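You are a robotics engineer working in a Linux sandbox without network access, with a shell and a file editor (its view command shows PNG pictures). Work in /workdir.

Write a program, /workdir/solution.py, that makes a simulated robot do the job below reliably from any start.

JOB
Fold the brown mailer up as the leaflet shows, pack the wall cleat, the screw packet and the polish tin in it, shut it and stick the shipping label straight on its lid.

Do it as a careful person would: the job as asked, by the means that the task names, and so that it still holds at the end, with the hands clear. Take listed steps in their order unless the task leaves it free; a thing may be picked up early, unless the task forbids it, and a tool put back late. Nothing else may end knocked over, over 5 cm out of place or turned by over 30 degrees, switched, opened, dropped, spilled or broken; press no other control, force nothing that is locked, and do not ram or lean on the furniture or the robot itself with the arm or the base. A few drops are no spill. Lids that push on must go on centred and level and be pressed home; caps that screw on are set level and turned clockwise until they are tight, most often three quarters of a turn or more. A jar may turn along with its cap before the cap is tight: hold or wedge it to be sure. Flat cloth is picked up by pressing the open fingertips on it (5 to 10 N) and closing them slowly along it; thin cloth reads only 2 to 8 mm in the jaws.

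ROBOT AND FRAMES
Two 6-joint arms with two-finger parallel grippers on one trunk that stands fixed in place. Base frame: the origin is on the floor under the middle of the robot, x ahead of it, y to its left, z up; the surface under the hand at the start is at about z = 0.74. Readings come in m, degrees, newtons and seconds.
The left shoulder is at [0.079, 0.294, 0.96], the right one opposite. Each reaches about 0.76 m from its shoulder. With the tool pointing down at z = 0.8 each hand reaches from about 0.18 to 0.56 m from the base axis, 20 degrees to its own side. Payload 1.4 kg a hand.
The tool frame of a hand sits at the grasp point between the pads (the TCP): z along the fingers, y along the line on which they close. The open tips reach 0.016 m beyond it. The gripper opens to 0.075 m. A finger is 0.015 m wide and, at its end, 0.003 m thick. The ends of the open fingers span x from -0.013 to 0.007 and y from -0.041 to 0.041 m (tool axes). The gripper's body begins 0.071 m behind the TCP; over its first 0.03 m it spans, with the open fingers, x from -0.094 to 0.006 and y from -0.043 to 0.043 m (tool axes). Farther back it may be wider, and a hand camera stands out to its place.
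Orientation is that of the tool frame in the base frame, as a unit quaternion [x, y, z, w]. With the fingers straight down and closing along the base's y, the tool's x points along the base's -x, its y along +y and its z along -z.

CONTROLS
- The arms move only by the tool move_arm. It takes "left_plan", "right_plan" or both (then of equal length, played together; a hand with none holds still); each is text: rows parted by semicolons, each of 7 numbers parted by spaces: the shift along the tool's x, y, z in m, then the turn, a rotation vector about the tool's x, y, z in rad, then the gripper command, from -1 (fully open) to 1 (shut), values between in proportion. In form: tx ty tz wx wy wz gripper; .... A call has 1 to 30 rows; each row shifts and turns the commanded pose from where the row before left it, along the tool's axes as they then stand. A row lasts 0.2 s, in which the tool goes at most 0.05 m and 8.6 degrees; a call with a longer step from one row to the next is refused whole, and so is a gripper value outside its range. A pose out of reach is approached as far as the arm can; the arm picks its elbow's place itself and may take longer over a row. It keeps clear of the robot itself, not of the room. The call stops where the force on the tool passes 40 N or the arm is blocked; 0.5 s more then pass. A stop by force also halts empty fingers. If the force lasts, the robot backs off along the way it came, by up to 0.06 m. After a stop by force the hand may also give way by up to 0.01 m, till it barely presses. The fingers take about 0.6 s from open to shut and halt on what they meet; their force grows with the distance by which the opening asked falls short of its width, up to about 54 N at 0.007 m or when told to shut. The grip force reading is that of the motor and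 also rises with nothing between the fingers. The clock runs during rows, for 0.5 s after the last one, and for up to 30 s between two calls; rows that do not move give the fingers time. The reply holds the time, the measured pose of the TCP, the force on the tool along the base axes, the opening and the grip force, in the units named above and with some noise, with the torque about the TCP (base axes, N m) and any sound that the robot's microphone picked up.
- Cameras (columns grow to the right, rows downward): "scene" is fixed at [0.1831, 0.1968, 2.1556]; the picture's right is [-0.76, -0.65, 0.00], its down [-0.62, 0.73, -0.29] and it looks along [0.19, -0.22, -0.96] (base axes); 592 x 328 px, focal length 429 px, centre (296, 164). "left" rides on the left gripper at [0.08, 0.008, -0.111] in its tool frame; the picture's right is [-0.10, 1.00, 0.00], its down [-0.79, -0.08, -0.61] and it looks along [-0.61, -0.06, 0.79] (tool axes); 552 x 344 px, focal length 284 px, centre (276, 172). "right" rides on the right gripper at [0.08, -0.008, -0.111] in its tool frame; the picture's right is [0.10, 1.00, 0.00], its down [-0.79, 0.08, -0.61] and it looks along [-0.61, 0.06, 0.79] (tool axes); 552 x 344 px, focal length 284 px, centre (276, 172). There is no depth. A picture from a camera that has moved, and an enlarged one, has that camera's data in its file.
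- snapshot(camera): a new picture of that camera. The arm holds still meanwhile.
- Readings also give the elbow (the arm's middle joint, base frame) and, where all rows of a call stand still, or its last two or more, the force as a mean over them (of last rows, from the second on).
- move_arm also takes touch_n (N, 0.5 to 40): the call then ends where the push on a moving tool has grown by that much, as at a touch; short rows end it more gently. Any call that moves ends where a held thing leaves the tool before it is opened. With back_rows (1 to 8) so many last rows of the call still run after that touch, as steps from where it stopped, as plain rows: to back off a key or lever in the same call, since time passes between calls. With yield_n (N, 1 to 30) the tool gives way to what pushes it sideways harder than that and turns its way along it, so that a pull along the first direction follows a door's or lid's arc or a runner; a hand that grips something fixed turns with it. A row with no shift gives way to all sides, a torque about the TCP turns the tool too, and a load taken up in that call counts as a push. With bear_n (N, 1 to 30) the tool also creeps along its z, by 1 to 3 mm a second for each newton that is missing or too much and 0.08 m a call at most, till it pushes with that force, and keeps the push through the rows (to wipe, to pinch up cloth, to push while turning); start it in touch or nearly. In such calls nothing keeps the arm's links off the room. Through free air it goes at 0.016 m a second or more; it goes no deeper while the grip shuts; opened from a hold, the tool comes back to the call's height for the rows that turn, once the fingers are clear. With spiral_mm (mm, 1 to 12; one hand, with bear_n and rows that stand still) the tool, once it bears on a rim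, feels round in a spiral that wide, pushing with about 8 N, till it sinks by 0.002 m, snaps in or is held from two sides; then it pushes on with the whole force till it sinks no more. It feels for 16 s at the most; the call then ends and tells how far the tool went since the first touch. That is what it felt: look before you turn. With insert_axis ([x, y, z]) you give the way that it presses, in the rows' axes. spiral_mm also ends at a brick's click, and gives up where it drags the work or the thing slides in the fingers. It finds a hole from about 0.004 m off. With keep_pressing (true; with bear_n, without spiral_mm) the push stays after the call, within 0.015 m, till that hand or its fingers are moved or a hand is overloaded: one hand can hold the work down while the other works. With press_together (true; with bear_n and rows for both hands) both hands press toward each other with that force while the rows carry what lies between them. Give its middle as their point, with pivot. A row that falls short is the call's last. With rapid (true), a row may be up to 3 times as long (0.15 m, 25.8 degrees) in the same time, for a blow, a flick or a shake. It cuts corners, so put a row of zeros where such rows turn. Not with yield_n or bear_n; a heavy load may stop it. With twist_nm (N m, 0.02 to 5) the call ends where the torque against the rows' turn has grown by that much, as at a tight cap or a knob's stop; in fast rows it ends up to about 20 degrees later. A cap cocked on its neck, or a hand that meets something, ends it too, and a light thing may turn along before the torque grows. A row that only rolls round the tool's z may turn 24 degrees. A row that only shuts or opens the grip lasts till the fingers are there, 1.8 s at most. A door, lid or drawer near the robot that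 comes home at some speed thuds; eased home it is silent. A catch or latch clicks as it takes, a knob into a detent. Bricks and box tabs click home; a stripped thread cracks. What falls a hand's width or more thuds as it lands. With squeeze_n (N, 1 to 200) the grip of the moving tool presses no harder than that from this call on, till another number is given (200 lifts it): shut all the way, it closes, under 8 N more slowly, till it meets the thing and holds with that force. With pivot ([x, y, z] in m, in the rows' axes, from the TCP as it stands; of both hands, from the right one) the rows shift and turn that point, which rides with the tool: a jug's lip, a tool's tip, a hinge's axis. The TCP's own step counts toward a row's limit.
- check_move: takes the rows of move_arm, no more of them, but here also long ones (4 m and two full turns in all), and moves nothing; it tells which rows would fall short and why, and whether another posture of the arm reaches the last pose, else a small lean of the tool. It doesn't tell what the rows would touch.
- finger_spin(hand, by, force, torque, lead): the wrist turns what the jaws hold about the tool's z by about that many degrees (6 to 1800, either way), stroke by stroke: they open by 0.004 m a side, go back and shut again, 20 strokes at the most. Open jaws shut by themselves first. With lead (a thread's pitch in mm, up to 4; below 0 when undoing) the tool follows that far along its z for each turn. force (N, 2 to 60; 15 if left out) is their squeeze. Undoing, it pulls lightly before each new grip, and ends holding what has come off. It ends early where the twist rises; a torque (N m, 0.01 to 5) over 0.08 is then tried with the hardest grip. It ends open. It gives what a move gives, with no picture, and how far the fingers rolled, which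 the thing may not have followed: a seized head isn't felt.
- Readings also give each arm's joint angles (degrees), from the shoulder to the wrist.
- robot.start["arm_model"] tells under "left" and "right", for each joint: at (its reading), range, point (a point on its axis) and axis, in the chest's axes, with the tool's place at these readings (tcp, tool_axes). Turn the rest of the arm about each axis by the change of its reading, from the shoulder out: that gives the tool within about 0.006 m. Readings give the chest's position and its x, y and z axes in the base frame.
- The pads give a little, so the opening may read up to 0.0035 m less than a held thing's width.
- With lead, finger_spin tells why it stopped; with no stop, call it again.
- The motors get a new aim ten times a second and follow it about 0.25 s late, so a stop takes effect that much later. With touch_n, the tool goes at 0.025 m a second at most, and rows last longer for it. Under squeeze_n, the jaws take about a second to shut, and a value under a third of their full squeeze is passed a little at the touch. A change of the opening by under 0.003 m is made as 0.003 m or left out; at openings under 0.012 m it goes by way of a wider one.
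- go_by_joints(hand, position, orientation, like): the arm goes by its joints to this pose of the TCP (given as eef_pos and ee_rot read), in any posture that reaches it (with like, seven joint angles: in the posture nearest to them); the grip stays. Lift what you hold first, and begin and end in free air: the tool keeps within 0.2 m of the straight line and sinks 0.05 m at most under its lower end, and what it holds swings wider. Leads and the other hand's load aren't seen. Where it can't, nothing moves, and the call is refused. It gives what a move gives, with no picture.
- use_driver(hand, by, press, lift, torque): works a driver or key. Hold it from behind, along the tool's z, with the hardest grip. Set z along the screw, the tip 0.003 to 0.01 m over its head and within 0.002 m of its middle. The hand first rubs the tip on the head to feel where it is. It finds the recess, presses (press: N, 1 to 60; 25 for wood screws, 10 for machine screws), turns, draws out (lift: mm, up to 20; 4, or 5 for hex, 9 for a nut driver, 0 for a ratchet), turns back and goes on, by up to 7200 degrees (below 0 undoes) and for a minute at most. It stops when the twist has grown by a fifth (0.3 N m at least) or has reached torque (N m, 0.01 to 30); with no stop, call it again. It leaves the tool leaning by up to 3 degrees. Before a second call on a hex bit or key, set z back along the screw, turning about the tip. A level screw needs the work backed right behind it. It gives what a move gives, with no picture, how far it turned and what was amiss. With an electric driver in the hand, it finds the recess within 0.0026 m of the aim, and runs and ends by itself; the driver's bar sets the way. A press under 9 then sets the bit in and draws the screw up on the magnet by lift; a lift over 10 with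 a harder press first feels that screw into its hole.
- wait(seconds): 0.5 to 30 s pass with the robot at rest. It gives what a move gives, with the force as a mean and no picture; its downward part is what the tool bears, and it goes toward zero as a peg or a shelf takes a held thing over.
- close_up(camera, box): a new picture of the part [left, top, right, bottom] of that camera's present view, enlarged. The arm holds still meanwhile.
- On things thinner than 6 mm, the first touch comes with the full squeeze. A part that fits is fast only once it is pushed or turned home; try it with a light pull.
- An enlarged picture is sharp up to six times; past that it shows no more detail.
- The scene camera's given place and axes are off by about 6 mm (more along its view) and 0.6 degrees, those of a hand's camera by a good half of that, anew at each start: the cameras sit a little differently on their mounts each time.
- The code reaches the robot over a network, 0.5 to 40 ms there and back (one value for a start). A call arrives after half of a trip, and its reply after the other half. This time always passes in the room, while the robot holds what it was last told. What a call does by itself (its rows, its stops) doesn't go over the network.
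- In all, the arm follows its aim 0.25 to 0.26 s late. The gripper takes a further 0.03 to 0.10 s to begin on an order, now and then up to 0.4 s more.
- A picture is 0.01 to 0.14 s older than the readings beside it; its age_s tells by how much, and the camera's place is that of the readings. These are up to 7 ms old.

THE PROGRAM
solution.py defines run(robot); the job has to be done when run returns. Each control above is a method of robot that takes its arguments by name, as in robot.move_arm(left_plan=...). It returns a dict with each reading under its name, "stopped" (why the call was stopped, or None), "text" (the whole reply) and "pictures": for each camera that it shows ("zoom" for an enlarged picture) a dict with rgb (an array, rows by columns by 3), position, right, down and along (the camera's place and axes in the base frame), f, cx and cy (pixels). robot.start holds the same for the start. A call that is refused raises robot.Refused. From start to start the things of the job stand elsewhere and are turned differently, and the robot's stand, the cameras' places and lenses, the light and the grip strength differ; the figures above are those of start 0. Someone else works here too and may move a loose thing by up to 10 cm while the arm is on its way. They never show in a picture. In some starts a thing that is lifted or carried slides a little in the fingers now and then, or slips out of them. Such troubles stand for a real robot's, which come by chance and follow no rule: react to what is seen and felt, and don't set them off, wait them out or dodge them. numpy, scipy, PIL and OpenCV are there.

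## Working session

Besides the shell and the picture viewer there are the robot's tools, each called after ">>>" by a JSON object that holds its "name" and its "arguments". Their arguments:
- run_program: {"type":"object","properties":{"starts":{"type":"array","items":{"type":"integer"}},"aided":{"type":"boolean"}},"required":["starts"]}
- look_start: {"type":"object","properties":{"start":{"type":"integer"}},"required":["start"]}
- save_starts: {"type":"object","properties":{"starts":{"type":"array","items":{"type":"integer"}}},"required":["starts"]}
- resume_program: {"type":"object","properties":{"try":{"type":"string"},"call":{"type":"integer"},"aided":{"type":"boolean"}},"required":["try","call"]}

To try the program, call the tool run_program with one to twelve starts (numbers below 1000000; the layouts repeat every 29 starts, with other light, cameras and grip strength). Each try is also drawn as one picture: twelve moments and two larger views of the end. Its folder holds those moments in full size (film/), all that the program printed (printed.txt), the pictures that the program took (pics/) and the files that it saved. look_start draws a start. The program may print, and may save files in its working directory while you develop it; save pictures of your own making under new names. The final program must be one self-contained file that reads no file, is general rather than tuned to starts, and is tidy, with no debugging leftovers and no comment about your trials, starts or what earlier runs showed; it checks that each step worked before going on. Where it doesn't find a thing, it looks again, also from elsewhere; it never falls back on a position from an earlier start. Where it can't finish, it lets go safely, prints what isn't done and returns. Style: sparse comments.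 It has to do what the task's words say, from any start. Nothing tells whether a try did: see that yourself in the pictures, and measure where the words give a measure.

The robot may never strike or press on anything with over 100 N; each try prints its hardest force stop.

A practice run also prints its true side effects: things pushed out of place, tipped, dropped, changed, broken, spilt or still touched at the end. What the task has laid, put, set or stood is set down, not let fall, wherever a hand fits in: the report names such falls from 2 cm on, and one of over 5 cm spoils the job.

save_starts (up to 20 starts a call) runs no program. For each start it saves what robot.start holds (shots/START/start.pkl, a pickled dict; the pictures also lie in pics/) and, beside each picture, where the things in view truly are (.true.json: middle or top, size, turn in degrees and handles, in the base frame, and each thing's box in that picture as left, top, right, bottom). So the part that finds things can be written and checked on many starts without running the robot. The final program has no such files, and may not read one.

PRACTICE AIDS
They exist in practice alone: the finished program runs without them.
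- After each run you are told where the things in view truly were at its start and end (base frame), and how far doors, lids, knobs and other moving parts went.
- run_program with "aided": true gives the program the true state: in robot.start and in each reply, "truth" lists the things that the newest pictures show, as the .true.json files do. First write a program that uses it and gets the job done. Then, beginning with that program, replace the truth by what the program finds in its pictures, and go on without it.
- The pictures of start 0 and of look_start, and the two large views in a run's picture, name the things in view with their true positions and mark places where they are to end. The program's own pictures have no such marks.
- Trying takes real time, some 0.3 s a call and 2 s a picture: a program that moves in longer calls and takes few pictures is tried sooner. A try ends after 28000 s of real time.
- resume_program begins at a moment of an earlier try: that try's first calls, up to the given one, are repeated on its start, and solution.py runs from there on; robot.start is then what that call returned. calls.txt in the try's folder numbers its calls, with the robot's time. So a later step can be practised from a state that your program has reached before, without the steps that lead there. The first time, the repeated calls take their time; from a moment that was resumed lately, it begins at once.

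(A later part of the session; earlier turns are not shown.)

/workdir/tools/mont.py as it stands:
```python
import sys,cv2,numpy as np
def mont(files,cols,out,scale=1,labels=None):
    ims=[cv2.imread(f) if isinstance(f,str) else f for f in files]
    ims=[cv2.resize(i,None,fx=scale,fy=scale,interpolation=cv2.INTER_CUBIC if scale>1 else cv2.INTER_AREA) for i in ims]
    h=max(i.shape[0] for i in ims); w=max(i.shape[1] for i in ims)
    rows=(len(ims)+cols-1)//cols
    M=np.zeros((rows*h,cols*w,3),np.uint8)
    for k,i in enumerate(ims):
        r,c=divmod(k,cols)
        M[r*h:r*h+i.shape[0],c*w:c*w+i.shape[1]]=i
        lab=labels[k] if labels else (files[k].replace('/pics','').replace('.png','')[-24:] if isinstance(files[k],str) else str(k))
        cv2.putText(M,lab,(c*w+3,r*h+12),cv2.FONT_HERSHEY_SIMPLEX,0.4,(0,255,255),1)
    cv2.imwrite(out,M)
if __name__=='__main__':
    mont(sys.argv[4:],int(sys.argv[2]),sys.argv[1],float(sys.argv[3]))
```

```bash
cd /workdir && cat src/g_fold.py
```

```text
# ---------------------------------------------------------------- folding

SETTING = 9  # seconds that a crease is held for it to keep most of its fold


class Side:
    """One hand's view of the mailer, in mm: u points from the middle to the hand's side, y to the lid, z up."""

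    def __init__(self, rig, mailer, hand):
        self.rig, self.mailer, self.hand, self.s = rig, mailer, hand, -SIDE[hand]

    def at(self, u, y, z, panel='floor'):
        return self.mailer.at(self.s * u, y, z, panel)

    def facing(self, inward=0, away=0, yaw=0):
        """Hand axes: the fingers point inward and away by these angles; at yaw 0 they close along u."""
        R = turn(EY, self.s * inward) @ turn(EX, away) @ turn(EZ, self.s * yaw) @ axes(-EZ, -EY)
        return self.mailer.place[:3, :3] @ R

    def tip(self, R, u, y, z, out=0):
        """The pose with the fingertips' middle, or the point out mm toward the outer finger, at a place."""
        return tool(R, self.at(u, y, z), TIP + EY * SIDE[self.hand] * out * MM)

    def go(self, *path, **options):
        self.rig.go(self.hand, *path, **options)


def hold_down(side, R, u, y, z=2, force=16):
    rig, hand = side.rig, side.hand
    side.go((side.tip(R, u, y + 12, 105 + z), 0), side.tip(R, u, y + 8, 40 + z), rest=1)
    T = side.tip(R, u, y, z)
    side.go(side.tip(R, u, y, 12 + z), T, step=0.012, rest=1)
    asked = force - 5
    for _ in range(3):
        side.go(rig.arm[hand].pushing(T, -EZ * asked), step=0.004, rest=2)
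        missing = force + 2 - rig.force(hand)[2]
        if abs(missing) < 3:
            break
        asked += 0.7 * missing
    dbg('held', side)


class Flap:
    """A panel that lies flat, worked by one hand's outer finger. r is measured outward from its hinge."""

    def __init__(self, side, hinge, out, length, away=0):
        self.side, self.hinge, self.out, self.length, self.away = side, vec(*hinge), vec(*out), length, away

    def finger(self, r, z, lean, jaw, push=(0, 0)):
        side = self.side
        if self.out[0]:
            R, offset = side.facing(lean, self.away), jaw / 2
        else:
            R, offset = side.facing(10, lean, 88), -jaw / 2
        T = side.tip(R, *(self.hinge + r * self.out), z, offset)
        force = side.mailer.way(*(-push[0] * self.out * (side.s, 1)), push[1])
        return side.rig.arm[side.hand].pushing(T, force), jaw * MM

    def catch(self):
        """Lifts the free edge with the finger's pad, far enough for it to stay off the table."""
        side, rig, L = self.side, self.side.rig, self.length
        side.go(self.finger(L + 7, 40, 12, 60), rest=1)
        low = -8 + self.away / 6
        side.go(self.finger(L + 7, 4, 12, 60), self.finger(L + 7, low, 12, 60), step=0.012, rest=1)
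        dbg('down', side)
        side.go(self.finger(L, low, 12, 60, (8, 0)), step=0.01)
        side.go(self.finger(L, low + 12, 12, 60, (8, 0)), step=0.001)
        dbg('edge', side)
        side.go(*[self.finger(L * cosd(a), L * sind(a) - 4, 12, np.interp(a, (30, 60), (60, 36)),
                              (np.interp(a, (10, 50), (8, 4)), 0)) for a in range(10, 71, 10)], step=0.006)
        dbg('lifted', side)
        side.go(self.finger(L - 5, L - 5, 12, 50), self.finger(L + 12, 45, 12, 60), self.finger(L + 8, 4, 12, 60),
                step=0.015, rest=1)
        dbg('out', side)

    def sweep(self, start, end, grasp=15):
        """Carries the lifted edge on round the hinge."""
        path = []
        for a in np.linspace(start, end, 13):
            lean, jaw = np.interp(a, (20, 80), (12, 36)), np.interp(a, (30, 70), (60, 34))
            slope = max(a, 90 - lean)
            r, z = self.length * vec(cosd(a), sind(a)) - grasp * vec(cosd(slope), sind(slope))
            down = max(a - 80, 0)
            path.append(self.finger(r, max(z, 4), lean, jaw, 4 * vec(cosd(down), -sind(down))))
        self.side.go(*path, step=0.008, rest=1)
        dbg('swept', self.side)

    def flatten(self):
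        r = 22 - self.length
        self.side.go(self.finger(r, 16, 36, 34, (1, -5)), self.finger(r, 9, 36, 34, (0, -12)), step=0.008, rest=2)
        dbg('flat', self.side)
        self.side.go(self.finger(r + 3, 22, 36, 34))

    def leave(self):
        r = 22 - self.length
        self.side.go(self.finger(r + 20, 55, 36, 34), self.finger(r + 55, 90, 25, 34), step=0.02)
        dbg('free', self.side)


def lift_off(side):
    """Takes a holding finger off the floor, away from the front wall."""
    T = side.rig.where(side.hand)
    side.go(*[shifted(T, side.mailer.way(0, y, z) * MM) for y, z in ((0, 10), (12, 20), (14, 60), (10, 110))],
            step=0.015)
    side.go(parked(side.hand))


def withdraw(rig, *hands):
    rig.move({hand: [shifted(rig.goal(hand), EZ * 0.07), parked(hand)] for hand in hands})


def crease_back_ear(rig, mailer, hand):
    side, other = Side(rig, mailer, hand), Side(rig, mailer, OTHER[hand])
    hold_down(other, other.facing(8, 5), 42, 96)
    ear = Flap(side, (100.4, 96), (1, 0), 61)
    ear.catch()
    ear.sweep(20, 140)
    ear.flatten()
    ear.leave()
    withdraw(rig, *HANDS)


def on_ear(side, wall, pitch, spot, dz=0):
    """The pose that holds the standing back ear at a spot (mm along the wall, mm off it)."""
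    y, z = turn(EZ, wall)[:2, :2] @ spot
    return side.tip(side.facing(0, pitch), 100, 65.6 + y, 1.5 + z + dz)


def pinch_ear(side, wall, spot, pitch=0):
    side.go((on_ear(side, wall, pitch, spot, 55), 0.035), rest=1)
    side.go(on_ear(side, wall, pitch, spot), step=0.02, rest=1)
    side.go((on_ear(side, wall, pitch, spot), 0), rest=4)


def swing_back_wall(side, taken, start, end, spot):
    side.go(*[on_ear(side, a, a - taken, spot, -2.5 * min(1, (a - taken) / 20))
              for a in np.linspace(start, end, 7)[1:]], step=0.008, rest=1)


def let_go(side, jaw=0.025, back=0.07):
    T = side.rig.goal(side.hand)
    side.go((T, jaw), rest=2)
    side.go(shifted(T, -T[:3, 2] * back), step=0.025)


def slide(rig, mailer, place, *hands):
    shift = place @ inv(mailer.place)
    rig.move({hand: [shift @ rig.goal(hand)] for hand in hands}, step=0.012, swing=3, rest=1)
    mailer.place = place


def crease_back_wall(rig, mailer, place):
    """Also draws the blank to a place while both hands hold it."""
    right, left = Side(rig, mailer, 'right'), Side(rig, mailer, 'left')
    pinch_ear(right, 0, (11, 40))
    swing_back_wall(right, 0, 0, 48, (11, 40))
    pinch_ear(left, 48, (30, 38))
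    slide(rig, mailer, place, *HANDS)
    let_go(right)
    right.go(parked('right'))
    swing_back_wall(left, 48, 48, 94, (30, 38))
    rig.pause(SETTING)
    dbg('94', left)
    swing_back_wall(left, 48, 94, 50, (30, 38))
    let_go(left)
    left.go(parked('left'))


def crease_front_wall(rig, mailer):
    side, other = Side(rig, mailer, 'right'), Side(rig, mailer, 'left')
    hold_down(other, other.facing(14, -10, 78), 35, 38, force=21)
    wall = Flap(side, (28, -65.6), (0, -1), 68.7)
    wall.catch()
    wall.sweep(20, 147)
    rig.pause(SETTING)
    dbg('set', side)
    wall.leave()
    withdraw(rig, *HANDS)


def crease_front_ear(rig, mailer, hand):
    side, other = Side(rig, mailer, hand), Side(rig, mailer, OTHER[hand])
    hold_down(other, other.facing(4, 2), 50, -55)
    frame = mailer.folded({'front': 89}).frames()['front']
    R = frame[:3, :3] @ turn(EZ, side.s * 20) @ axes(EY, side.s * EX)

    def jaws(u, far, near, y=-103, push=(0, 0)):
        T = tool(R, apply(frame, vec(side.s * u, y, (far + near) / 2) * MM))
        return rig.arm[hand].pushing(T, frame[:3, :3] @ vec(side.s * push[0], 0, push[1])), (far - near) * MM

    side.go(jaws(150, -22, -42, -150), rest=1)
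    side.go(jaws(150, -22, -42), step=0.02, rest=1)
    dbg('behind', side)
    side.go(jaws(151, 12, -20, push=(0, 2)), jaws(139, 28, -18, push=(-1.5, 1)), jaws(120, 38, -14, push=(-2.5, 0)), step=0.008, rest=1)
    dbg('90', side)
    side.go(jaws(102, 42, -5, push=(-2.5, 0)), jaws(88, 38, 0, push=(-2, 0)), jaws(80, 28, 0, push=(-1.5, 0)), jaws(72, 20, 0), step=0.008, rest=1)
    dbg('150', side)
    side.go(jaws(72, 4, 4), rest=5, squeeze_n=18)
    dbg('shut', side)
    side.go(jaws(72, 22, 0), rest=1, squeeze_n=200)
    dbg('open', side)
    side.go(jaws(76, 34, 0, -120), jaws(84, 36, -2, -145), jaws(100, 40, -10, -165), step=0.012)
    dbg('free', side)
    side.go(parked(hand))
    lift_off(other)


def roll_side_wall(rig, mailer, hand):
    side, other = Side(rig, mailer, hand), Side(rig, mailer, OTHER[hand])
    level = rig.goal(other.hand)

    def far(u, z, lean, away, jaw=0, push=(0, 0)):
        T = side.tip(side.facing(lean, away), u, -8, z, -jaw / 2)
        return rig.arm[hand].pushing(T, mailer.way(side.s * push[0], 0, push[1])), jaw * MM

    def spot(outer, inner, d=50):
        half = (outer + inner) / 2
        return (vec(103.3, 1.5) + 69.1 * vec(cosd(outer), sind(outer)) + 6.7 * vec(cosd(half), sind(half))
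                + d * vec(cosd(inner), sind(inner)) + 4 * vec(sind(inner), -cosd(inner)))

    side.go(far(262, 90, 32, 10))
    side.go(far(262, 10, 32, 10), step=0.02)
    other.go(about(other.at(103, 0, 0), mailer.way(0, other.s), 7) @ level, swing=2, rest=1)
    dbg('tilted', side)
    side.go(far(232, 10, 32, 10), step=0.01, rest=1)
    dbg('under', side)
    other.go(level, swing=2, rest=1)

    def rolled(outer, inner, d, lean, away, jaw, force=2):
        return far(*spot(outer, inner, d), lean, away, jaw, force * vec(-sind(inner), min(cosd(inner), 0)))

    side.go(far(218, 28, 32, 12, push=(-1, 0)), rolled(35, 60, 48, 32, 16, 20), rolled(55, 80, 42, 32, 20, 40),
            rolled(75, 102, 38, 28, 25, 60), rolled(92, 125, 38, 22, 27, 72), step=0.008, rest=1)
    dbg('90', side)
    side.go(rolled(92, 150, 38, 16, 27, 72, 3), rolled(92, 170, 38, 13, 27, 72, 3), step=0.008, rest=1)
    dbg('168', side)
    side.go(rolled(90, 190, 38, 10, 27, 66, 4), rolled(90, 210, 42, 5, 27, 58, 4), rolled(90, 228, 50, 0, 27, 52, 4),
            step=0.008, rest=1)
    dbg('228', side)
    side.go(far(75, 26, 0, 27, 42), far(88, 24, 0, 27, 22), step=0.008, rest=1)
    dbg('250', side)
    side.go(far(100, 23, 0, 27, 0), rest=5)
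    dbg('shut', side)
    side.go(far(100, 23, 0, 27, 0), rest=1, squeeze_n=12)
    side.go(far(100, 12, 0, 27, 0), step=0.002, rest=1)
    dbg('drag', side)
    side.go(shifted(rig.where(hand), EZ * MM), rest=2, squeeze_n=200)
    dbg('hold', side)


FORMED = {'front': 88, 'back': 89} | {f'{hand} {part}': angle for hand in HANDS for part, angle in (
    ('front ear', 90), ('back ear', 90), ('outer', 90), ('top', 80), ('inner', 100))}


def astride(side, panel, u, y, far, near, lean, push=(0, 0)):
    """Pose and jaw width for fingers that lie along a standing panel, far and near mm inside of its outer face."""
    frame = side.mailer.frames()[panel]
    down = 1 if panel == 'front' else -1
    R = frame[:3, :3] @ turn(EZ, side.s * down * lean) @ axes(down * EY, side.s * EX)
    T = tool(R, apply(frame, vec(side.s * u, y, (far + near) / 2) * MM))
    return side.rig.arm[side.hand].pushing(T, frame[:3, :3] @ vec(side.s * push[0], 0, push[1])), (far - near) * MM


def crease_wing(rig, mailer, hand):
    side, other = Side(rig, mailer, hand), Side(rig, mailer, OTHER[hand])
    other.go(astride(other, 'lid', 120, 335, 24, -21, 50))
    other.go(astride(other, 'lid', 55, 280, 24, -21, 50), step=0.02, rest=1)
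    other.go(astride(other, 'lid', 55, 280, 1.5, 1.5, 50), rest=4)
    dbg('held', other)

    def jaws(u, far, near, y=205, push=(0, 0)):
        return astride(side, 'lid', u, y, far, near, 60, push)

    side.go(jaws(190, -15, -35, 240))
    side.go(jaws(140, -15, -35), step=0.02, rest=1)
    dbg('behind', side)
    side.go(jaws(141, 12, -20, push=(0, 2)), jaws(131, 28, -18, push=(-1.5, 1)), jaws(112, 38, -14, push=(-2.5, 0)), step=0.008, rest=1)
    dbg('90', side)
    side.go(jaws(94, 42, -6, push=(-3, 0)), jaws(80, 38, -2, push=(-2.5, 0)), jaws(72, 28, -2, push=(-1.5, 0)), jaws(62, 20, -2), step=0.008, rest=1)
    dbg('150', side)
    side.go(jaws(62, 4, 4), rest=8, squeeze_n=25)
    dbg('shut', side)
    side.go(jaws(62, 24, -4), rest=1, squeeze_n=200)
    side.go(jaws(80, 42, -6), jaws(105, 48, -8, 215), jaws(160, 48, -8, 245), step=0.012)
    dbg('free', side)
    side.go(parked(hand))
    let_go(other, 0.04, 0.085)
    other.go(parked(other.hand))


def grip_wall(side):
    R = side.facing(0, 27)
    side.go((side.tip(R, 100, -40, 110), 0.04))
    side.go(side.tip(R, 100, -8, 35), step=0.02, rest=1)
    side.go((side.tip(R, 100, -8, 35), 0), rest=4)
```

```bash
cd /workdir && cat src/h_pack.py src/i_shut.py src/x_dev.py src/x1.py tools/build.py
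```

```text
# ---------------------------------------------------------------- packing

SURE = 0.75  # how well a shape must fit for an item to count as found
BERTHS = {'wall cleat': (0, 36, 90, 21), 'screw packet': (-44, -14, 90, 0), 'polish tin': (38, -25, 0, 0)}
LEANS = {'wall cleat': (8, 16, 24), 'screw packet': (0, 8, 16, 24), 'polish tin': (12, 18)}


def leaning(yaw, lean):
    """Hand axes with the fingers leaning toward a heading, closing level and across it."""
    return turn(EZ, yaw) @ turn(EY, -lean) @ DOWN


def settle(rig, hand, T, jaw, tolerance=2 * MM):
    """Brings the fingertips to T, making up for the joints' sag."""
    extra = np.zeros(3)
    for _ in range(3):
        rig.go(hand, (shifted(T, extra), jaw), step=0.015, rest=1)
        short = apply(T, TIP) - apply(rig.where(hand), TIP)
        if norm(short) < tolerance:
            break
        extra += 0.8 * short
    return extra


def ease(arm, T, mailer, jaw=JAW):
    """The least of the hand's room to the mailer and to the robot's trunk (mm) and to its joints' ends."""
    centres, radii = arm.spheres(T, jaw)
    trunk = (np.maximum(centres[:, 0] - 0.162, centres[:, 2] - 0.862) - radii).min()
    return min(mailer.clearance(centres, radii) / MM, trunk / MM, 3 * arm.room(T))


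def travel(rig, hand, target, mailer, jaw=None):
    """Goes to a pose by the roomiest of a few ways."""
    arm, start = rig.arm[hand], rig.goal(hand)
    ways = [[target]] + [[shifted(pose(blend(start, target, t)[:3, :3], blend(start, target, 0.5)[:3, 3]), vec(x, arm.side * y, z)), target]
                         for z in (0, 0.06) for x, y in ((0, 0.05), (-0.05, 0.1), (-0.08, 0)) for t in (0.5, 0, 1)]
    best = (-np.inf, None)
    for way in ways:
        least = min(ease(arm, blend(a, b, t), mailer) for a, b in zip([start] + way, way) for t in (0.2, 0.4, 0.6, 0.8))
        if least > best[0]:
            best = (least, way)
        if least > 30:
            break
    print('travel', round(best[0]), len(best[1]))
    rig.go(hand, *[T if jaw is None else (T, jaw) for T in best[1]], step=0.03, rest=1)


def move_box(rig, mailer, place):
    side = Side(rig, mailer, 'right')
    grip_wall(side)
    slide(rig, mailer, place, 'right')
    let_go(side, 0.04, 0.085)
    side.go(parked('right'))


def best_grasp(arm, name, place, mailer):
    yaws = range(-120, 121, 10) if name == 'polish tin' else (heading(place) + 90, heading(place) - 90)
    options = [(tool(leaning(yaw, lean), place[:3, 3]), lean) for yaw in yaws for lean in LEANS[name]]
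    rooms = [min(ease(arm, T, mailer), ease(arm, shifted(T, EZ * 0.07), mailer)) for T, _ in options]
    return options[int(np.argmax(rooms))] if max(rooms) > 20 else None


def drag(rig, name, place, shift):
    arm = rig.arm['left']
    top = place[:3, 3] + EZ * THICK
    reach = top - arm.base
    yaw = np.degrees(np.arctan2(reach[1], reach[0]))
    R = next((R for R in (leaning(yaw, lean) for lean in range(15, 56, 5)) if arm.room(tool(R, top)) > 20), None)
    T = tool(R, top)
    rig.go('left', (shifted(T, EZ * 0.06), 0), rest=1)
    tell(rig, 'over', ('left',))
    rig.go('left', shifted(T, EZ * 0.008), arm.pushing(T, -EZ * 6), step=0.012, rest=1)
    print(apply(rig.where('left'), TIP) * 1000, rig.force('left'))
    rig.go('left', arm.pushing(shifted(T, shift), -EZ * 6), step=0.01, rest=1)
    print(apply(rig.where('left'), TIP) * 1000, rig.force('left'))
    rig.go('left', shifted(rig.where('left'), EZ * 0.06), step=0.015)


def pick(rig, name, place, mailer):
    arm, width = rig.arm['left'], ITEMS[name][0] * MM
    T, lean = best_grasp(arm, name, place, mailer)
    travel(rig, 'left', shifted(T, EZ * 0.07 + T[:3, 0] * 0.025), mailer, JAW)
    seen, fit = find_item(rig.look('left'), name)
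    twist = 0 if name == 'polish tin' else wrap(heading(seen) - heading(place), 180)
    T = tool(turn(EZ, twist) @ T[:3, :3], seen[:3, 3] + EZ * MM)
    rig.go('left', (shifted(T, EZ * 0.025), width + 0.02), step=0.02, rest=1)
    rig.go('left', arm.pushing(T, -EZ * 4), step=0.008, rest=1)
    print(name, lean, 'low', (apply(rig.where('left'), TIP) - apply(T, TIP)) * 1000, rig.force('left'))
    rig.go('left', (rig.goal('left'), 0), rest=6, squeeze_n=30)
    print('held', rig.width('left') * 1000)
    rig.go('left', shifted(T, EZ * 0.01), shifted(T, EZ * 0.07), step=0.015)
    return lean


def put_in(rig, mailer, name, lean):
    x, y, yaw, tilt = BERTHS[name]
    level = mailer.place[:3, :3] @ leaning(90 - yaw, lean)
    R = turn(mailer.way(1, 0), tilt) @ level
    width = ITEMS[name][0]

    def raised(z):
        return tool(R, mailer.at(x, y - z * np.tan(np.radians(tilt)), 3 + z + width / 2 * sind(tilt)))

    gate = tool(level, mailer.at(-250, -20, 120))
    travel(rig, 'left', gate, mailer)
    rig.go('left', shifted(raised(105), mailer.way(-70, -10) * MM), raised(95), step=0.03, rest=1)
    tell(rig, 'above', ('left',))
    extra = settle(rig, 'left', raised(28), 0)
    rig.go('left', shifted(raised(0), extra), step=0.008, rest=1)
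    print('down', tipat(rig, mailer, 'left'), rig.force('left'), extra * 1000)
    rig.go('left', (shifted(raised(1), extra), (width + 6 + tilt / 4) * MM), rest=3, squeeze_n=200)
    tell(rig, 'open', ('left',))
    rig.go('left', shifted(raised(25), extra), step=0.01)
    rig.go('left', raised(95), shifted(raised(105), mailer.way(-70, -10) * MM), gate, step=0.03)


# ---------------------------------------------------------------- shutting

def grip_front(side):
    R = side.facing(40, 0, 88)
    side.go((side.tip(R, 130, -75, 130), 0.04), side.tip(R, 85, -66, 95))
    side.go(side.tip(R, 50, -65.6, 45), step=0.02, rest=1)
    side.go((side.tip(R, 50, -65.6, 45), 0), rest=4)


def crease_tuck(rig, mailer):
    """Holds the tuck and swings the lid back under it, which folds it further than the wrist could."""
    side, other = Side(rig, mailer, 'right'), Side(rig, mailer, 'left')
    grip_front(other)
    anchor = rig.goal('left')

    def pinch(lid, tuck, u=12, y=287, jaw=0):
        bent = Side(rig, mailer.folded({'lid': lid, 'tuck': tuck}), 'right')
        return astride(bent, 'tuck', u, y, 1.5 + jaw / 2, 1.5 - jaw / 2, 35)

    def bend(*stages):
        pushes = [mailer.way(0, cosd(lid), sind(lid)) * force for lid, _, force in stages]
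        rig.move({'right': [rig.arm['right'].pushing(pinch(*stage[:2])[0], push) for stage, push in zip(stages, pushes)],
                  'left': [rig.arm['left'].pushing(anchor, -push) for push in pushes]}, step=0.01, swing=5, rest=1)
        dbl(stages[-1], side, other)

    side.go(pinch(0, 0, 55, 342, 45))
    side.go(pinch(0, 0, jaw=45), step=0.02, rest=1)
    side.go(pinch(0, 0), rest=4)
    bend((-5, 25, 0), (-12, 55, 1.5), (-22, 85, 2.5))
    bend((-35, 105, 3), (-45, 125, 3.5))
    bend((-52, 135, 4), (-57, 140, 4))
    rig.pause(SETTING)
    bend((-45, 127, 2), (-30, 110, 1), (-15, 95, 0), (-3, 84, -0.5))
    rig.pause(4)
    side.go(pinch(-3, 84, jaw=22), rest=2)
    side.go(pinch(-3, 84, 55, 342, 22), step=0.02)
    let_go(other, 0.035, 0.07)
    rig.move({hand: [parked(hand)] for hand in HANDS})


def shut_lid(rig, mailer):
    """The left hand brings the lid down from behind; the right one blocks the box, then keeps the tuck in."""
    left, right = Side(rig, mailer, 'left'), Side(rig, mailer, 'right')
    extra = {hand: np.zeros(3) for hand in HANDS}
    held = {}

    def on_lid(lid, force, r=88):
        R = left.facing(np.interp(lid, (-20, 50), (32, 36)), np.interp(lid, (-20, 50), (8, -8)), 88)
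        T = tool(R, mailer.folded({'lid': lid}).at(-10, 134.5 + r, -3, 'lid'))
        return T, mailer.way(0, -cosd(lid), -sind(lid)) * force

    def in_front(y, z, force=0, u=0):
        return right.tip(right.facing(3, 44, 88), u, y, z), mailer.way(0, force)

    def follow(**paths):
        """Plays the paths, then makes up for what the soft wrists give."""
        for _ in range(3):
            rig.move({hand: [shifted(rig.arm[hand].pushing(*stage), extra[hand]) for stage in path]
                      for hand, path in paths.items()}, step=0.008, rest=2)
            held.update({hand: path[-1] for hand, path in paths.items()})
            off = {hand: apply(T, TIP) - apply(rig.where(hand), TIP) for hand, (T, _) in held.items()}
            print('   ', [mailer.place[:3, :3].T @ v * 1000 for v in off.values()])
            if max(map(norm, off.values())) < 4 * MM:
                break
            for hand in held:
                extra[hand] += 0.8 * off[hand]
            paths = {hand: [stage] for hand, stage in held.items()}
        dbl('', right, left, extra)

    start = on_lid(-40, 0, 100)[0]
    rig.move({'left': [(shifted(start, mailer.way(-140, -20, 40) * MM), 0), shifted(start, EZ * 0.02), start],
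              'right': [(in_front(-90, 130, u=160)[0], 0), in_front(-88, 90)[0], in_front(-77, 50, u=-8)[0]]}, rest=1)
    follow(left=[on_lid(-20, 0, 105), on_lid(0, 1, 105), on_lid(20, 1.5, 100), on_lid(35, 2, 94), on_lid(52, 2.5)],
           right=[in_front(-70, 47, 0, -8), in_front(-70, 47, 0.5, -8), in_front(-70, 47, 1.5, -8)])
    rig.pause(5)
    follow(right=[in_front(-80, 58), in_front(-95, 85), in_front(-95, 120), in_front(-72, 158)])
    follow(right=[in_front(-60, 135), in_front(-48, 112, 3)])
    follow(left=[on_lid(63, 3)], right=[in_front(-54, 92, 3)])
    follow(left=[on_lid(76, 3)], right=[in_front(-62, 85, 1.5)])
    right.go(in_front(-85, 105, u=45)[0], step=0.012)
    left.go(*[shifted(rig.arm['left'].pushing(*on_lid(*stage)), extra['left']) for stage in ((83, 4), (92, 8))], step=0.006)
    withdraw(rig, 'right')
    rig.pause(SETTING)
    dbl('', right, left, extra)
    withdraw(rig, 'left')

# ---- dev harness
import pickle, base64, traceback
np.set_printoptions(precision=1, suppress=True, linewidth=200)
class Counter:
    def __init__(s, robot, n=0): s._r = robot; s.n = n; s.start = robot.start; s.Refused = robot.Refused; s.truth = {}; s.views = []
    def __getattr__(s, name):
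        f = getattr(s._r, name)
        def g(**kw):
            s.n += 1
            r = f(**kw)
            for t in r.get('truth', []) or []:
                s.truth[t['name']] = t; t['call'] = s.n
            for l in r['text'].split('\n'):
                if any(w in l for w in ('sound', 'click', 'thud', 'heard', 'crack')): print('  [%d] %s' % (s.n, l))
            return r
        return g
def save(name, rig, **more):
    r = rig.robot
    st = dict(aim=rig.aim, grip=rig.grip, reply={k: v for k, v in rig.reply.items() if k not in ('pictures', 'arm_model')}, arm={h: vars(a) for h, a in rig.arm.items()},
              scene={k: v for k, v in vars(rig.scene).items() if k in ('camera', 'f', 'centre', 'given', 'T', 'size')})
    st['extra'] = {k: v for k, v in vars(rig).items() if k not in ('robot', 'aim', 'grip', 'reply', 'arm', 'scene')}
    more = {k: (('M', vars(v)) if isinstance(v, Mailer) else v) for k, v in more.items()}
    pickle.dump((r.n, st, more), open('ck_%s.pkl' % name, 'wb'))
    print('CK', name, r.n, 't', rig.reply['time_s'])
def restore(robot):
    n, st, more = pickle.loads(base64.b64decode(STATE))
    rig = mk(Rig, dict(aim=st['aim'], grip=st['grip'], reply=st['reply'], arm={h: mk(Arm, a) for h, a in st['arm'].items()}, scene=mk(View, st['scene']), **st['extra']))
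    more = {k: (mk(Mailer, v[1]) if isinstance(v, tuple) and isinstance(v[0], str) and v[0] == 'M' else v) for k, v in more.items()}
    rig.robot = Counter(robot, n) if robot else None
    return rig, more
def mk(c, d):
    o = c.__new__(c); vars(o).update(d); return o
SHORT = lambda n: n.replace('brown mailer ', '').replace('left ', 'L').replace('right ', 'R').replace(' wall', '').replace('wall ', '').replace('lid wing', 'wing').replace(' flap', '')
def tell(rig, tag='', cams=('scene',), pts=None):
    r = rig.robot; n0 = r.n
    for c in cams:
        if c == 'scene' and pts is not None: rig.zoom(pts)
        else: rig.look(c)
    T = {k: t for k, t in r.truth.items() if t['call'] > n0}
    m = T.get('brown mailer')
    print('[%d] %s' % (r.n, tag), m and (m['centre'], m['yaw'], m['tilt']), ' '.join('%s=%.0f' % (SHORT(k), t['now']) for k, t in sorted(T.items()) if 'now' in t and abs(t['now']) > 0.7))
def tipat(rig, m, h, point=TIP):
    return apply(inv(m.place), apply(rig.where(h), point)) * 1000
def relook(rig, m, free=()):
    v = rig.zoom(rim_points(m))
    m2, n = refit([v], m, free, spans=(20, 12, 6, 3, 2))
    t = rig.robot.truth.get('brown mailer')
    print('  refit', m2.place[:2, 3] * 1000, round(heading(m2.place), 1), n, {k: round(m2.angles[k]) for k in free}, t and (t['centre'], t['yaw']))
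    return m2
SHOW = None
def dbg(tag, side, cam=None):
    if SHOW is not None and tag.split()[0] not in SHOW: return
    rig, h = side.rig, side.hand
    p = tipat(rig, side.mailer, h) * (side.s, 1, 1)
    print(tag, h[0], p, rig.force(h), 'w%.1f' % (rig.width(h) * 1000), end=' ')
    tell(rig, '', cams=(cam or h,))
LOG=[]
_play=Rig.play
def _logged(self,tracks,**o):
    try: _play(self,tracks,**o)
    finally:
        LOG.append((self.robot.n,{h:self.aim[h].copy() for h in HANDS},{k:v for k,v in self.reply.items() if k not in('pictures','arm_model','truth')},o))
        pickle.dump(LOG,open('log.pkl','wb'))
Rig.play=_logged
def pitch(s):
    z=s.mailer.place[:3,:3].T@s.rig.where(s.hand)[:3,2]
    return np.degrees(np.arctan2(z[1],-z[2]))
def angles(rig, cams=('scene', 'left', 'right'), want=('lid', 'tuck')):
    r = rig.robot; n0 = r.n
    for c in cams:
        rig.look(c)
        T = {SHORT(k): t for k, t in r.truth.items() if t['call'] > n0}
        if all(w in T for w in want): break
    m = T.get('brown mailer')
    return '[%d] %s %s' % (r.n, m and (m['centre'], m['yaw'], m['tilt']), ' '.join('%s=%.0f' % (k, T[k]['now']) for k in want if k in T))
def dbl(tag, side, other, extra=None):
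    rig = side.rig
    print(tag, tipat(rig, side.mailer, 'right'), tipat(rig, side.mailer, 'left'), *[side.mailer.place[:3, :3].T @ extra[h] * 1000 for h in HANDS[::-1] if extra], angles(rig))
def run(robot):
    rig,st=restore(robot); m=st['m']
    L=on_table(0.49,-0.328,-81); L[2,3]=0.815
    rig.zoom(apply(L,vec((-60,-60,0),(60,60,0),(60,-60,0),(-60,60,0))*MM),0.01)
    for R,p in ((turn(EZ,9)@turn(EY,-25)@DOWN,(0.40,-0.34,0.89)),(turn(EZ,9)@turn(EY,-50)@DOWN,(0.39,-0.345,0.85)),(turn(EZ,-50)@turn(EY,-40)@DOWN,(0.42,-0.24,0.86))):
        T=tool(R,p); print(rig.arm['right'].room(T))
        rig.go('right',shifted(T,EZ*0.05),T,rest=2)
        v=rig.look('right'); c=v.project(L[None,:3,3])[0]
        rig.look('right',np.r_[c-(92,57),c+(92,57)])
        rig.go('right',shifted(T,EZ*0.08))
    print({k:v for k,v in rig.robot.truth.items() if 'label' in k})
import sys,glob,base64,os
os.chdir('/workdir')
src=''.join(open(f).read() for f in sorted(glob.glob('src/[a-w]_*.py')))+open('src/x_dev.py').read()
if len(sys.argv)>2:
    b=open(sys.argv[2],'rb').read(); src+='STATE=%r\n'%base64.b64encode(b).decode()
    import pickletools
    for op,arg,_ in pickletools.genops(b):
        if op.name.startswith('BININT'): print('resume call',arg); break
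src+=open(sys.argv[1]).read()
compile(src,'solution.py','exec'); open('solution.py','w').write(src)
```

```bash
cd /workdir && cat tools/lib.py; cat src/x_base.py; ls runs | tail -20; ls v | tail -30
```

```text
import glob,pickle,json,sys,os
sys.path.insert(0,'/workdir/tools')
for _f in sorted(glob.glob('/workdir/src/[a-w]_*.py'))+['/workdir/src/x_dev.py']:
    exec(compile(open(_f).read(),_f,'exec'))
from mont import mont
def shot(n): return pickle.load(open('/workdir/shots/%d/start.pkl'%n,'rb'))
def truth(n): return {t['name']:t for t in json.load(open(sorted(glob.glob('/workdir/shots/%d/pics/*scene*.true.json'%n))[0]))['things']}
def loadck(f):
    global STATE
    STATE=base64.b64encode(open(f,'rb').read()); return restore(None)
def loadpic(f):
    j=json.load(open(f.replace('.png','.json'))); j['rgb']=cv2.imread(f)[...,::-1].copy(); return j

# ---- offline collision model
def _seg(a,b,n): return np.linspace(np.array(a,float),np.array(b,float),n)
def _finger():
    P=[]
    for z in list(np.arange(16,-20,-4.0))+list(np.arange(-20,-65,-7.0)):
        xm=np.interp(-z,[-16,-8,0,12,24,35,42,49,54,64],[-6,-12,-22,-34,-46,-58,-68,-82,-94,-94]); t=np.interp(-z,[-16,55],[2.5,20])
        for x in np.linspace(xm,6,max(2,int((6-xm)/10)+1)):
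            P+= [(x,0,z),(x,t,z)]
    return np.array(P)
FING=_finger()
BODY=np.array([(x,y,z) for x in np.linspace(-94,6,8) for y in np.linspace(-45,45,7) for z in (-64,-80,-95)]
  +[(-44+30*cosd(a),30*sind(a),z) for a in range(0,360,30) for z in (-105,-125,-145)]
  +[(80+a,b,-111+c) for a in (-15,15) for b in (-21,0,21) for c in (-15,15)]+[(x,y,-111) for x in range(-10,80,12) for y in (-6,6)],float)
def hand_pts(T,w,fingers=True):
    F=[FING*(1,s,1)+(0,s*w*500,0) for s in (-1,1)]
    if fingers=='only': return apply(T,np.vstack(F)*MM)
    if not fingers: F=[f[f[:,2]<-20] for f in F]
    return apply(T,np.vstack(F+[BODY])*MM)
def arm_balls(arm,T):
    q,_=arm.inverse(arm.to_read(T)); _,(s,e,p,w),R4=arm.chain(q)
    C=np.vstack([_seg(e,p,7),_seg(p,w,3),w+R4[:,2]*0.04,w+R4[:,2]*0.075,w-R4[:,2]*0.02]); return C,np.r_[[0.035]*7,[0.038]*3,0.033,0.033,0.03]
def poly_dist(o,p):
    a,b=o,np.roll(o,-1,0); d=b-a
    t=np.clip(((p[:,None]-a)*d).sum(-1)/(d*d).sum(-1),0,1)
    return np.linalg.norm(p[:,None]-a-t[...,None]*d,axis=-1).min(1)*~inside(o,p)
def panel_gaps(m,P,r=0,names=None):
    fr=m.frames(); out={}
    for n in names or NAMES:
        q=apply(inv(fr[n]),P); out[n]=float((np.hypot(poly_dist(PANELS[n][3],q[:,:2]),q[:,2]-CARD/2)-CARD/2-r).min())*1000
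    return out
def body_gap(P,r=0): return float((np.maximum(P[:,0]-0.162,P[:,2]-0.862)-r).min())*1000
def report(arm,T,w,m=None,skip=(),fingers=True):
    H=hand_pts(T,w,fingers); C,r=arm_balls(arm,T)
    o=dict(room=arm.room(arm.to_read(T)),table=min((hand_pts(T,w,False)[:,2]-TABLE).min(),(C[:,2]-r-TABLE).min())*1000,body=min(body_gap(H),body_gap(C[5:],r[5:])))
    if m is not None:
        names=[n for n in NAMES if n not in skip]
        g=panel_gaps(m,H,names=names); g2=panel_gaps(m,C,r,names=names); g={k:min(g[k],g2[k]) for k in g}
        k=min(g,key=g.get); o[k]=g[k]
    return o
def fmt(o): return ' '.join('%s=%.0f'%kv for kv in o.items())
def arms_gap(arms,Ts,ws):
    S=[]
    for h in HANDS:
        H=hand_pts(Ts[h],ws[h]); C,r=arm_balls(arms[h],Ts[h]); S.append((np.vstack([H,C]),np.r_[np.zeros(len(H)),r]))
    from scipy.spatial.distance import cdist
    return float((cdist(S[0][0],S[1][0])-S[0][1][:,None]-S[1][1]).min())*1000
def draw(m,hands,eye,at,arms=None,f=700,size=(460,360),label=''):
    """hands: list of (hand,T,w); eye, at in mailer mm"""
    eye,at=m.at(*eye),m.at(*at); z=unit(at-eye); x=unit(np.cross(z,EZ if abs(z[2])<0.99 else m.way(0,1))); C=inv(pose(np.c_[x,np.cross(z,x),z],eye))
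    im=np.full((size[1],size[0],3),(90,120,80),np.uint8); zb=np.full(im.shape[:2],0.0)
    U,V=np.meshgrid((np.arange(size[0])-size[0]/2)/f,(np.arange(size[1])-size[1]/2)/f)
    def face(P,col):
        q=apply(C,P); n=np.cross(q[1]-q[0],q[2]-q[0])
        for k in range(3,len(q)):
            if norm(n)<1e-9: n=np.cross(q[1]-q[0],q[k]-q[0])
        if norm(n)<1e-12 or q[:,2].min()<0.02: return
        n=unit(n); px=np.round((q[:,:2]/q[:,2:]*f+np.array(size)/2)*16).astype(np.int32)
        mk=np.zeros(im.shape[:2],np.uint8); cv2.fillPoly(mk,[px],1,shift=4); cv2.polylines(mk,[px],True,2,shift=4)
        iz=(n[0]*U+n[1]*V+n[2])/(n@q[0]+1e-12); iz=np.clip(iz,1/q[:,2].max(),1/q[:,2].min()); ok=(mk>0)&(iz>zb-1e-4); zb[ok]=iz[ok]
        im[ok]=np.array(col)*(0.6+0.4*abs(n@unit((0.3,-0.5,-0.8)))); im[ok&(mk==2)]=np.array(col)*0.45
    def prism(T,A,B,col):
        A,B=apply(T,np.array(A,float)),apply(T,np.array(B,float)); face(A,col); face(B,col)
        for i in range(len(A)): face(np.array([A[i-1],A[i],B[i]]),col); face(np.array([A[i-1],B[i],B[i-1]]),col)
    def box(T,lo,hi,col): prism(T,*[[vec(x,y,z)*MM for x,y in ((lo[0],lo[1]),(hi[0],lo[1]),(hi[0],hi[1]),(lo[0],hi[1]))] for z in (lo[2],hi[2])],col)
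    for n,T in m.frames().items():
        o=PANELS[n][3]
        for zz,col in ((0,(110,150,200)),(CARD,(130,190,235))): face(apply(T,np.c_[o,np.full(len(o),zz)]),col)
    for h,T,w in hands:
        col=(200,120,120) if h=='left' else (120,120,210)
        ol=[(6,16),(-6,16),(-22,0),(-58,-35),(-94,-54),(-94,-64),(6,-64)]
        for s in (-1,1): prism(T,[vec(x,s*w*500,z)*MM for x,z in ol],[vec(x,s*(w*500+2.5+(16-z)*17.5/71),z)*MM for x,z in ol],col)
        box(T,(-94,-45,-95),(6,45,-64),col); box(T,(-70,-26,-190),(-18,26,-95),col); box(T,(66,-14,-125),(94,14,-97),(60,60,60)); box(T,(-18,-4,-115),(66,4,-107),(60,60,60))
    cv2.putText(im,label,(3,size[1]-5),cv2.FONT_HERSHEY_SIMPLEX,0.4,(255,255,255),1)
    return im
ARMS={h:Arm(h,shot(16)) for h in HANDS}

class Dry(Rig):
    """offline rig: prints least room and gaps per call"""
    def __init__(s,m=None,skip=(),quiet=False):
        s.arm={h:Arm(h,shot(16)) for h in HANDS}; s.aim={h:parked(h) for h in HANDS}; s.grip=dict.fromkeys(HANDS,-1.0); s.m=m; s.skip=skip; s.n=0; s.worst={}; s.quiet=quiet; s.shots=[]
    def read(s,h): return s.aim[h]
    def force(s,h): return vec(0,0,18)
    def width(s,h): return (1-s.grip[h])/2*JAW
    def play(s,tracks,**o):
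        W={}
        for k in range(max(map(len,tracks.values()))):
            ws={h:s.width(h) for h in HANDS}
            for h,t in tracks.items():
                s.aim[h]=t[k][0]; ws[h]=(1-t[k][1])/2*JAW
            r={}
            for h in tracks:
                r.update({h[0]+':'+a:b for a,b in report(s.arm[h],s.aim[h],ws[h],s.m,s.skip,fingers=False).items()})
            r['arms']=arms_gap(s.arm,s.aim,ws)
            for a,b in r.items(): W[a]=min(W.get(a,1e9),b); s.worst[a]=min(s.worst.get(a,1e9),b)
        s.n+=1; s.shots.append([(h,s.aim[h].copy(),s.width(h)) for h in HANDS])
        bad={a:b for a,b in W.items() if b<(8 if 'room' in a else 20)}
        if bad and not s.quiet: print(' ',s.n,fmt(bad))
def dbg(*a,**k): pass
def dbl(*a,**k): pass
Dry.pause=lambda s,t:None
Dry.where=lambda s,h:s.goal(h)
import numpy as np, cv2, pickle
from scipy.spatial.transform import Rotation as Rot
np.set_printoptions(precision=4,suppress=True,linewidth=200)
def rv(R): return Rot.from_matrix(R).as_rotvec()
def rm(v): return Rot.from_rotvec(v).as_matrix()
def unit(v): v=np.asarray(v,float); return v/np.linalg.norm(v)
def frame(z,x):
    z=unit(z); x=np.asarray(x,float); x=unit(x-z*(x@z)); return np.c_[x,np.cross(z,x),z]
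DOWN=frame([0,0,-1],[-1,0,0])
class Bot:
    def __init__(s,robot):
        s.r=robot; s.last=robot.start
        s.cmd={h:s.pose(h) for h in('left','right')}; s.g={'left':-1,'right':-1}
    def pose(s,h): return np.array(s.last[h+'_eef_pos']),Rot.from_quat(s.last[h+'_ee_rot']).as_matrix()
    def go(s,v=0.04,w=0.13,**kw):
        tg={h:kw.pop(h) for h in('left','right') if h in kw}
        n=1
        for h,t in tg.items():
            p,R=s.cmd[h]; n=max(n,int(np.ceil(np.linalg.norm(t[0]-p)/v)),int(np.ceil(np.linalg.norm(rv(R.T@t[1]))/w)))
        rows={}
        for h,t in tg.items():
            p,R=s.cmd[h]; dr=rv(R.T@t[1])/n; dp=(np.array(t[0])-p)/n; rr=[]
            if len(t)>2: s.g[h]=t[2]
            for k in range(n):
                rr.append(' '.join('%.6f'%x for x in [*(R.T@dp),*dr,s.g[h]])); R=R@rm(dr)
            rows[h]=rr; s.cmd[h]=(np.array(t[0],float),t[1])
        for k in range(0,n,30):
            s.last=s.r.move_arm(**{h+'_plan':';'.join(r[k:k+30]) for h,r in rows.items()},**kw)
        if s.last['stopped']: print('STOP',s.last['stopped'])
        return s.last
    def rep(s,h,tag=''):
        p,R=s.pose(h); print(tag,h,'t',s.last['time_s'],'p',p,'err mm',(p-s.cmd[h][0])*1000,'deg',np.degrees(rv(R@s.cmd[h][1].T)).round(2),'F',s.last[h+'_contact_force'])
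045_start16
046_start16
047_start16
048_start16
049_start16
050_start16
051_start16
052_start16
053_start16
054_start16
055_start16
056_start16
057_start16
058_start16
059_start16
060_start16
061_start16
062_start16
063_start16
064_start16
a.png
b.png
```

```bash
cd /workdir && ls runs/064_start16/pics | tail -20 && cat tools/mont.py && cat runs/064_start16/printed.txt | tail -8; cd runs/064_start16/pics; python3 /workdir/tools/mont.py /workdir/v/a.png 2 1 $(ls *.png | tail -7)
```

```text
426_scene.json
426_scene.png
427_zoom.json
427_zoom.png
429_right.json
429_right.png
430_zoom.json
430_zoom.png
433_right.json
433_right.png
434_zoom.json
434_zoom.png
437_right.json
437_right.png
438_zoom.json
438_zoom.png
import sys,cv2,numpy as np
def mont(files,cols,out,scale=1,labels=None):
    ims=[cv2.imread(f) if isinstance(f,str) else f for f in files]
    ims=[cv2.resize(i,None,fx=scale,fy=scale,interpolation=cv2.INTER_CUBIC if scale>1 else cv2.INTER_AREA) for i in ims]
    h=max(i.shape[0] for i in ims); w=max(i.shape[1] for i in ims)
    rows=(len(ims)+cols-1)//cols
    M=np.zeros((rows*h,cols*w,3),np.uint8)
    for k,i in enumerate(ims):
        r,c=divmod(k,cols)
        M[r*h:r*h+i.shape[0],c*w:c*w+i.shape[1]]=i
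        lab=labels[k] if labels else (files[k].replace('/pics','').replace('.png','')[-24:] if isinstance(files[k],str) else str(k))
        cv2.putText(M,lab,(c*w+3,r*h+12),cv2.FONT_HERSHEY_SIMPLEX,0.4,(0,255,255),1)
    cv2.imwrite(out,M)
if __name__=='__main__':
    mont(sys.argv[4:],int(sys.argv[2]),sys.argv[1],float(sys.argv[3]))
54.655705605388455
21.831376563951288
50.313102696738085
{'shipping label': {'name': 'shipping label', 'centre': [0.49, -0.328, 0.815], 'size': [0.092, 0.1, 0.0], 'yaw': -81.0, 'tilt': 0, 'foot_top_z': [0.814, 0.816], 'call': 377}, 'label feeder': {'name': 'label feeder', 'centre': [0.522, -0.323, 0.777], 'size': [0.12, 0.118, 0.075], 'yaw': -81.0, 'tilt': 0, 'foot_top_z': [0.74, 0.815], 'call': 377}}
```

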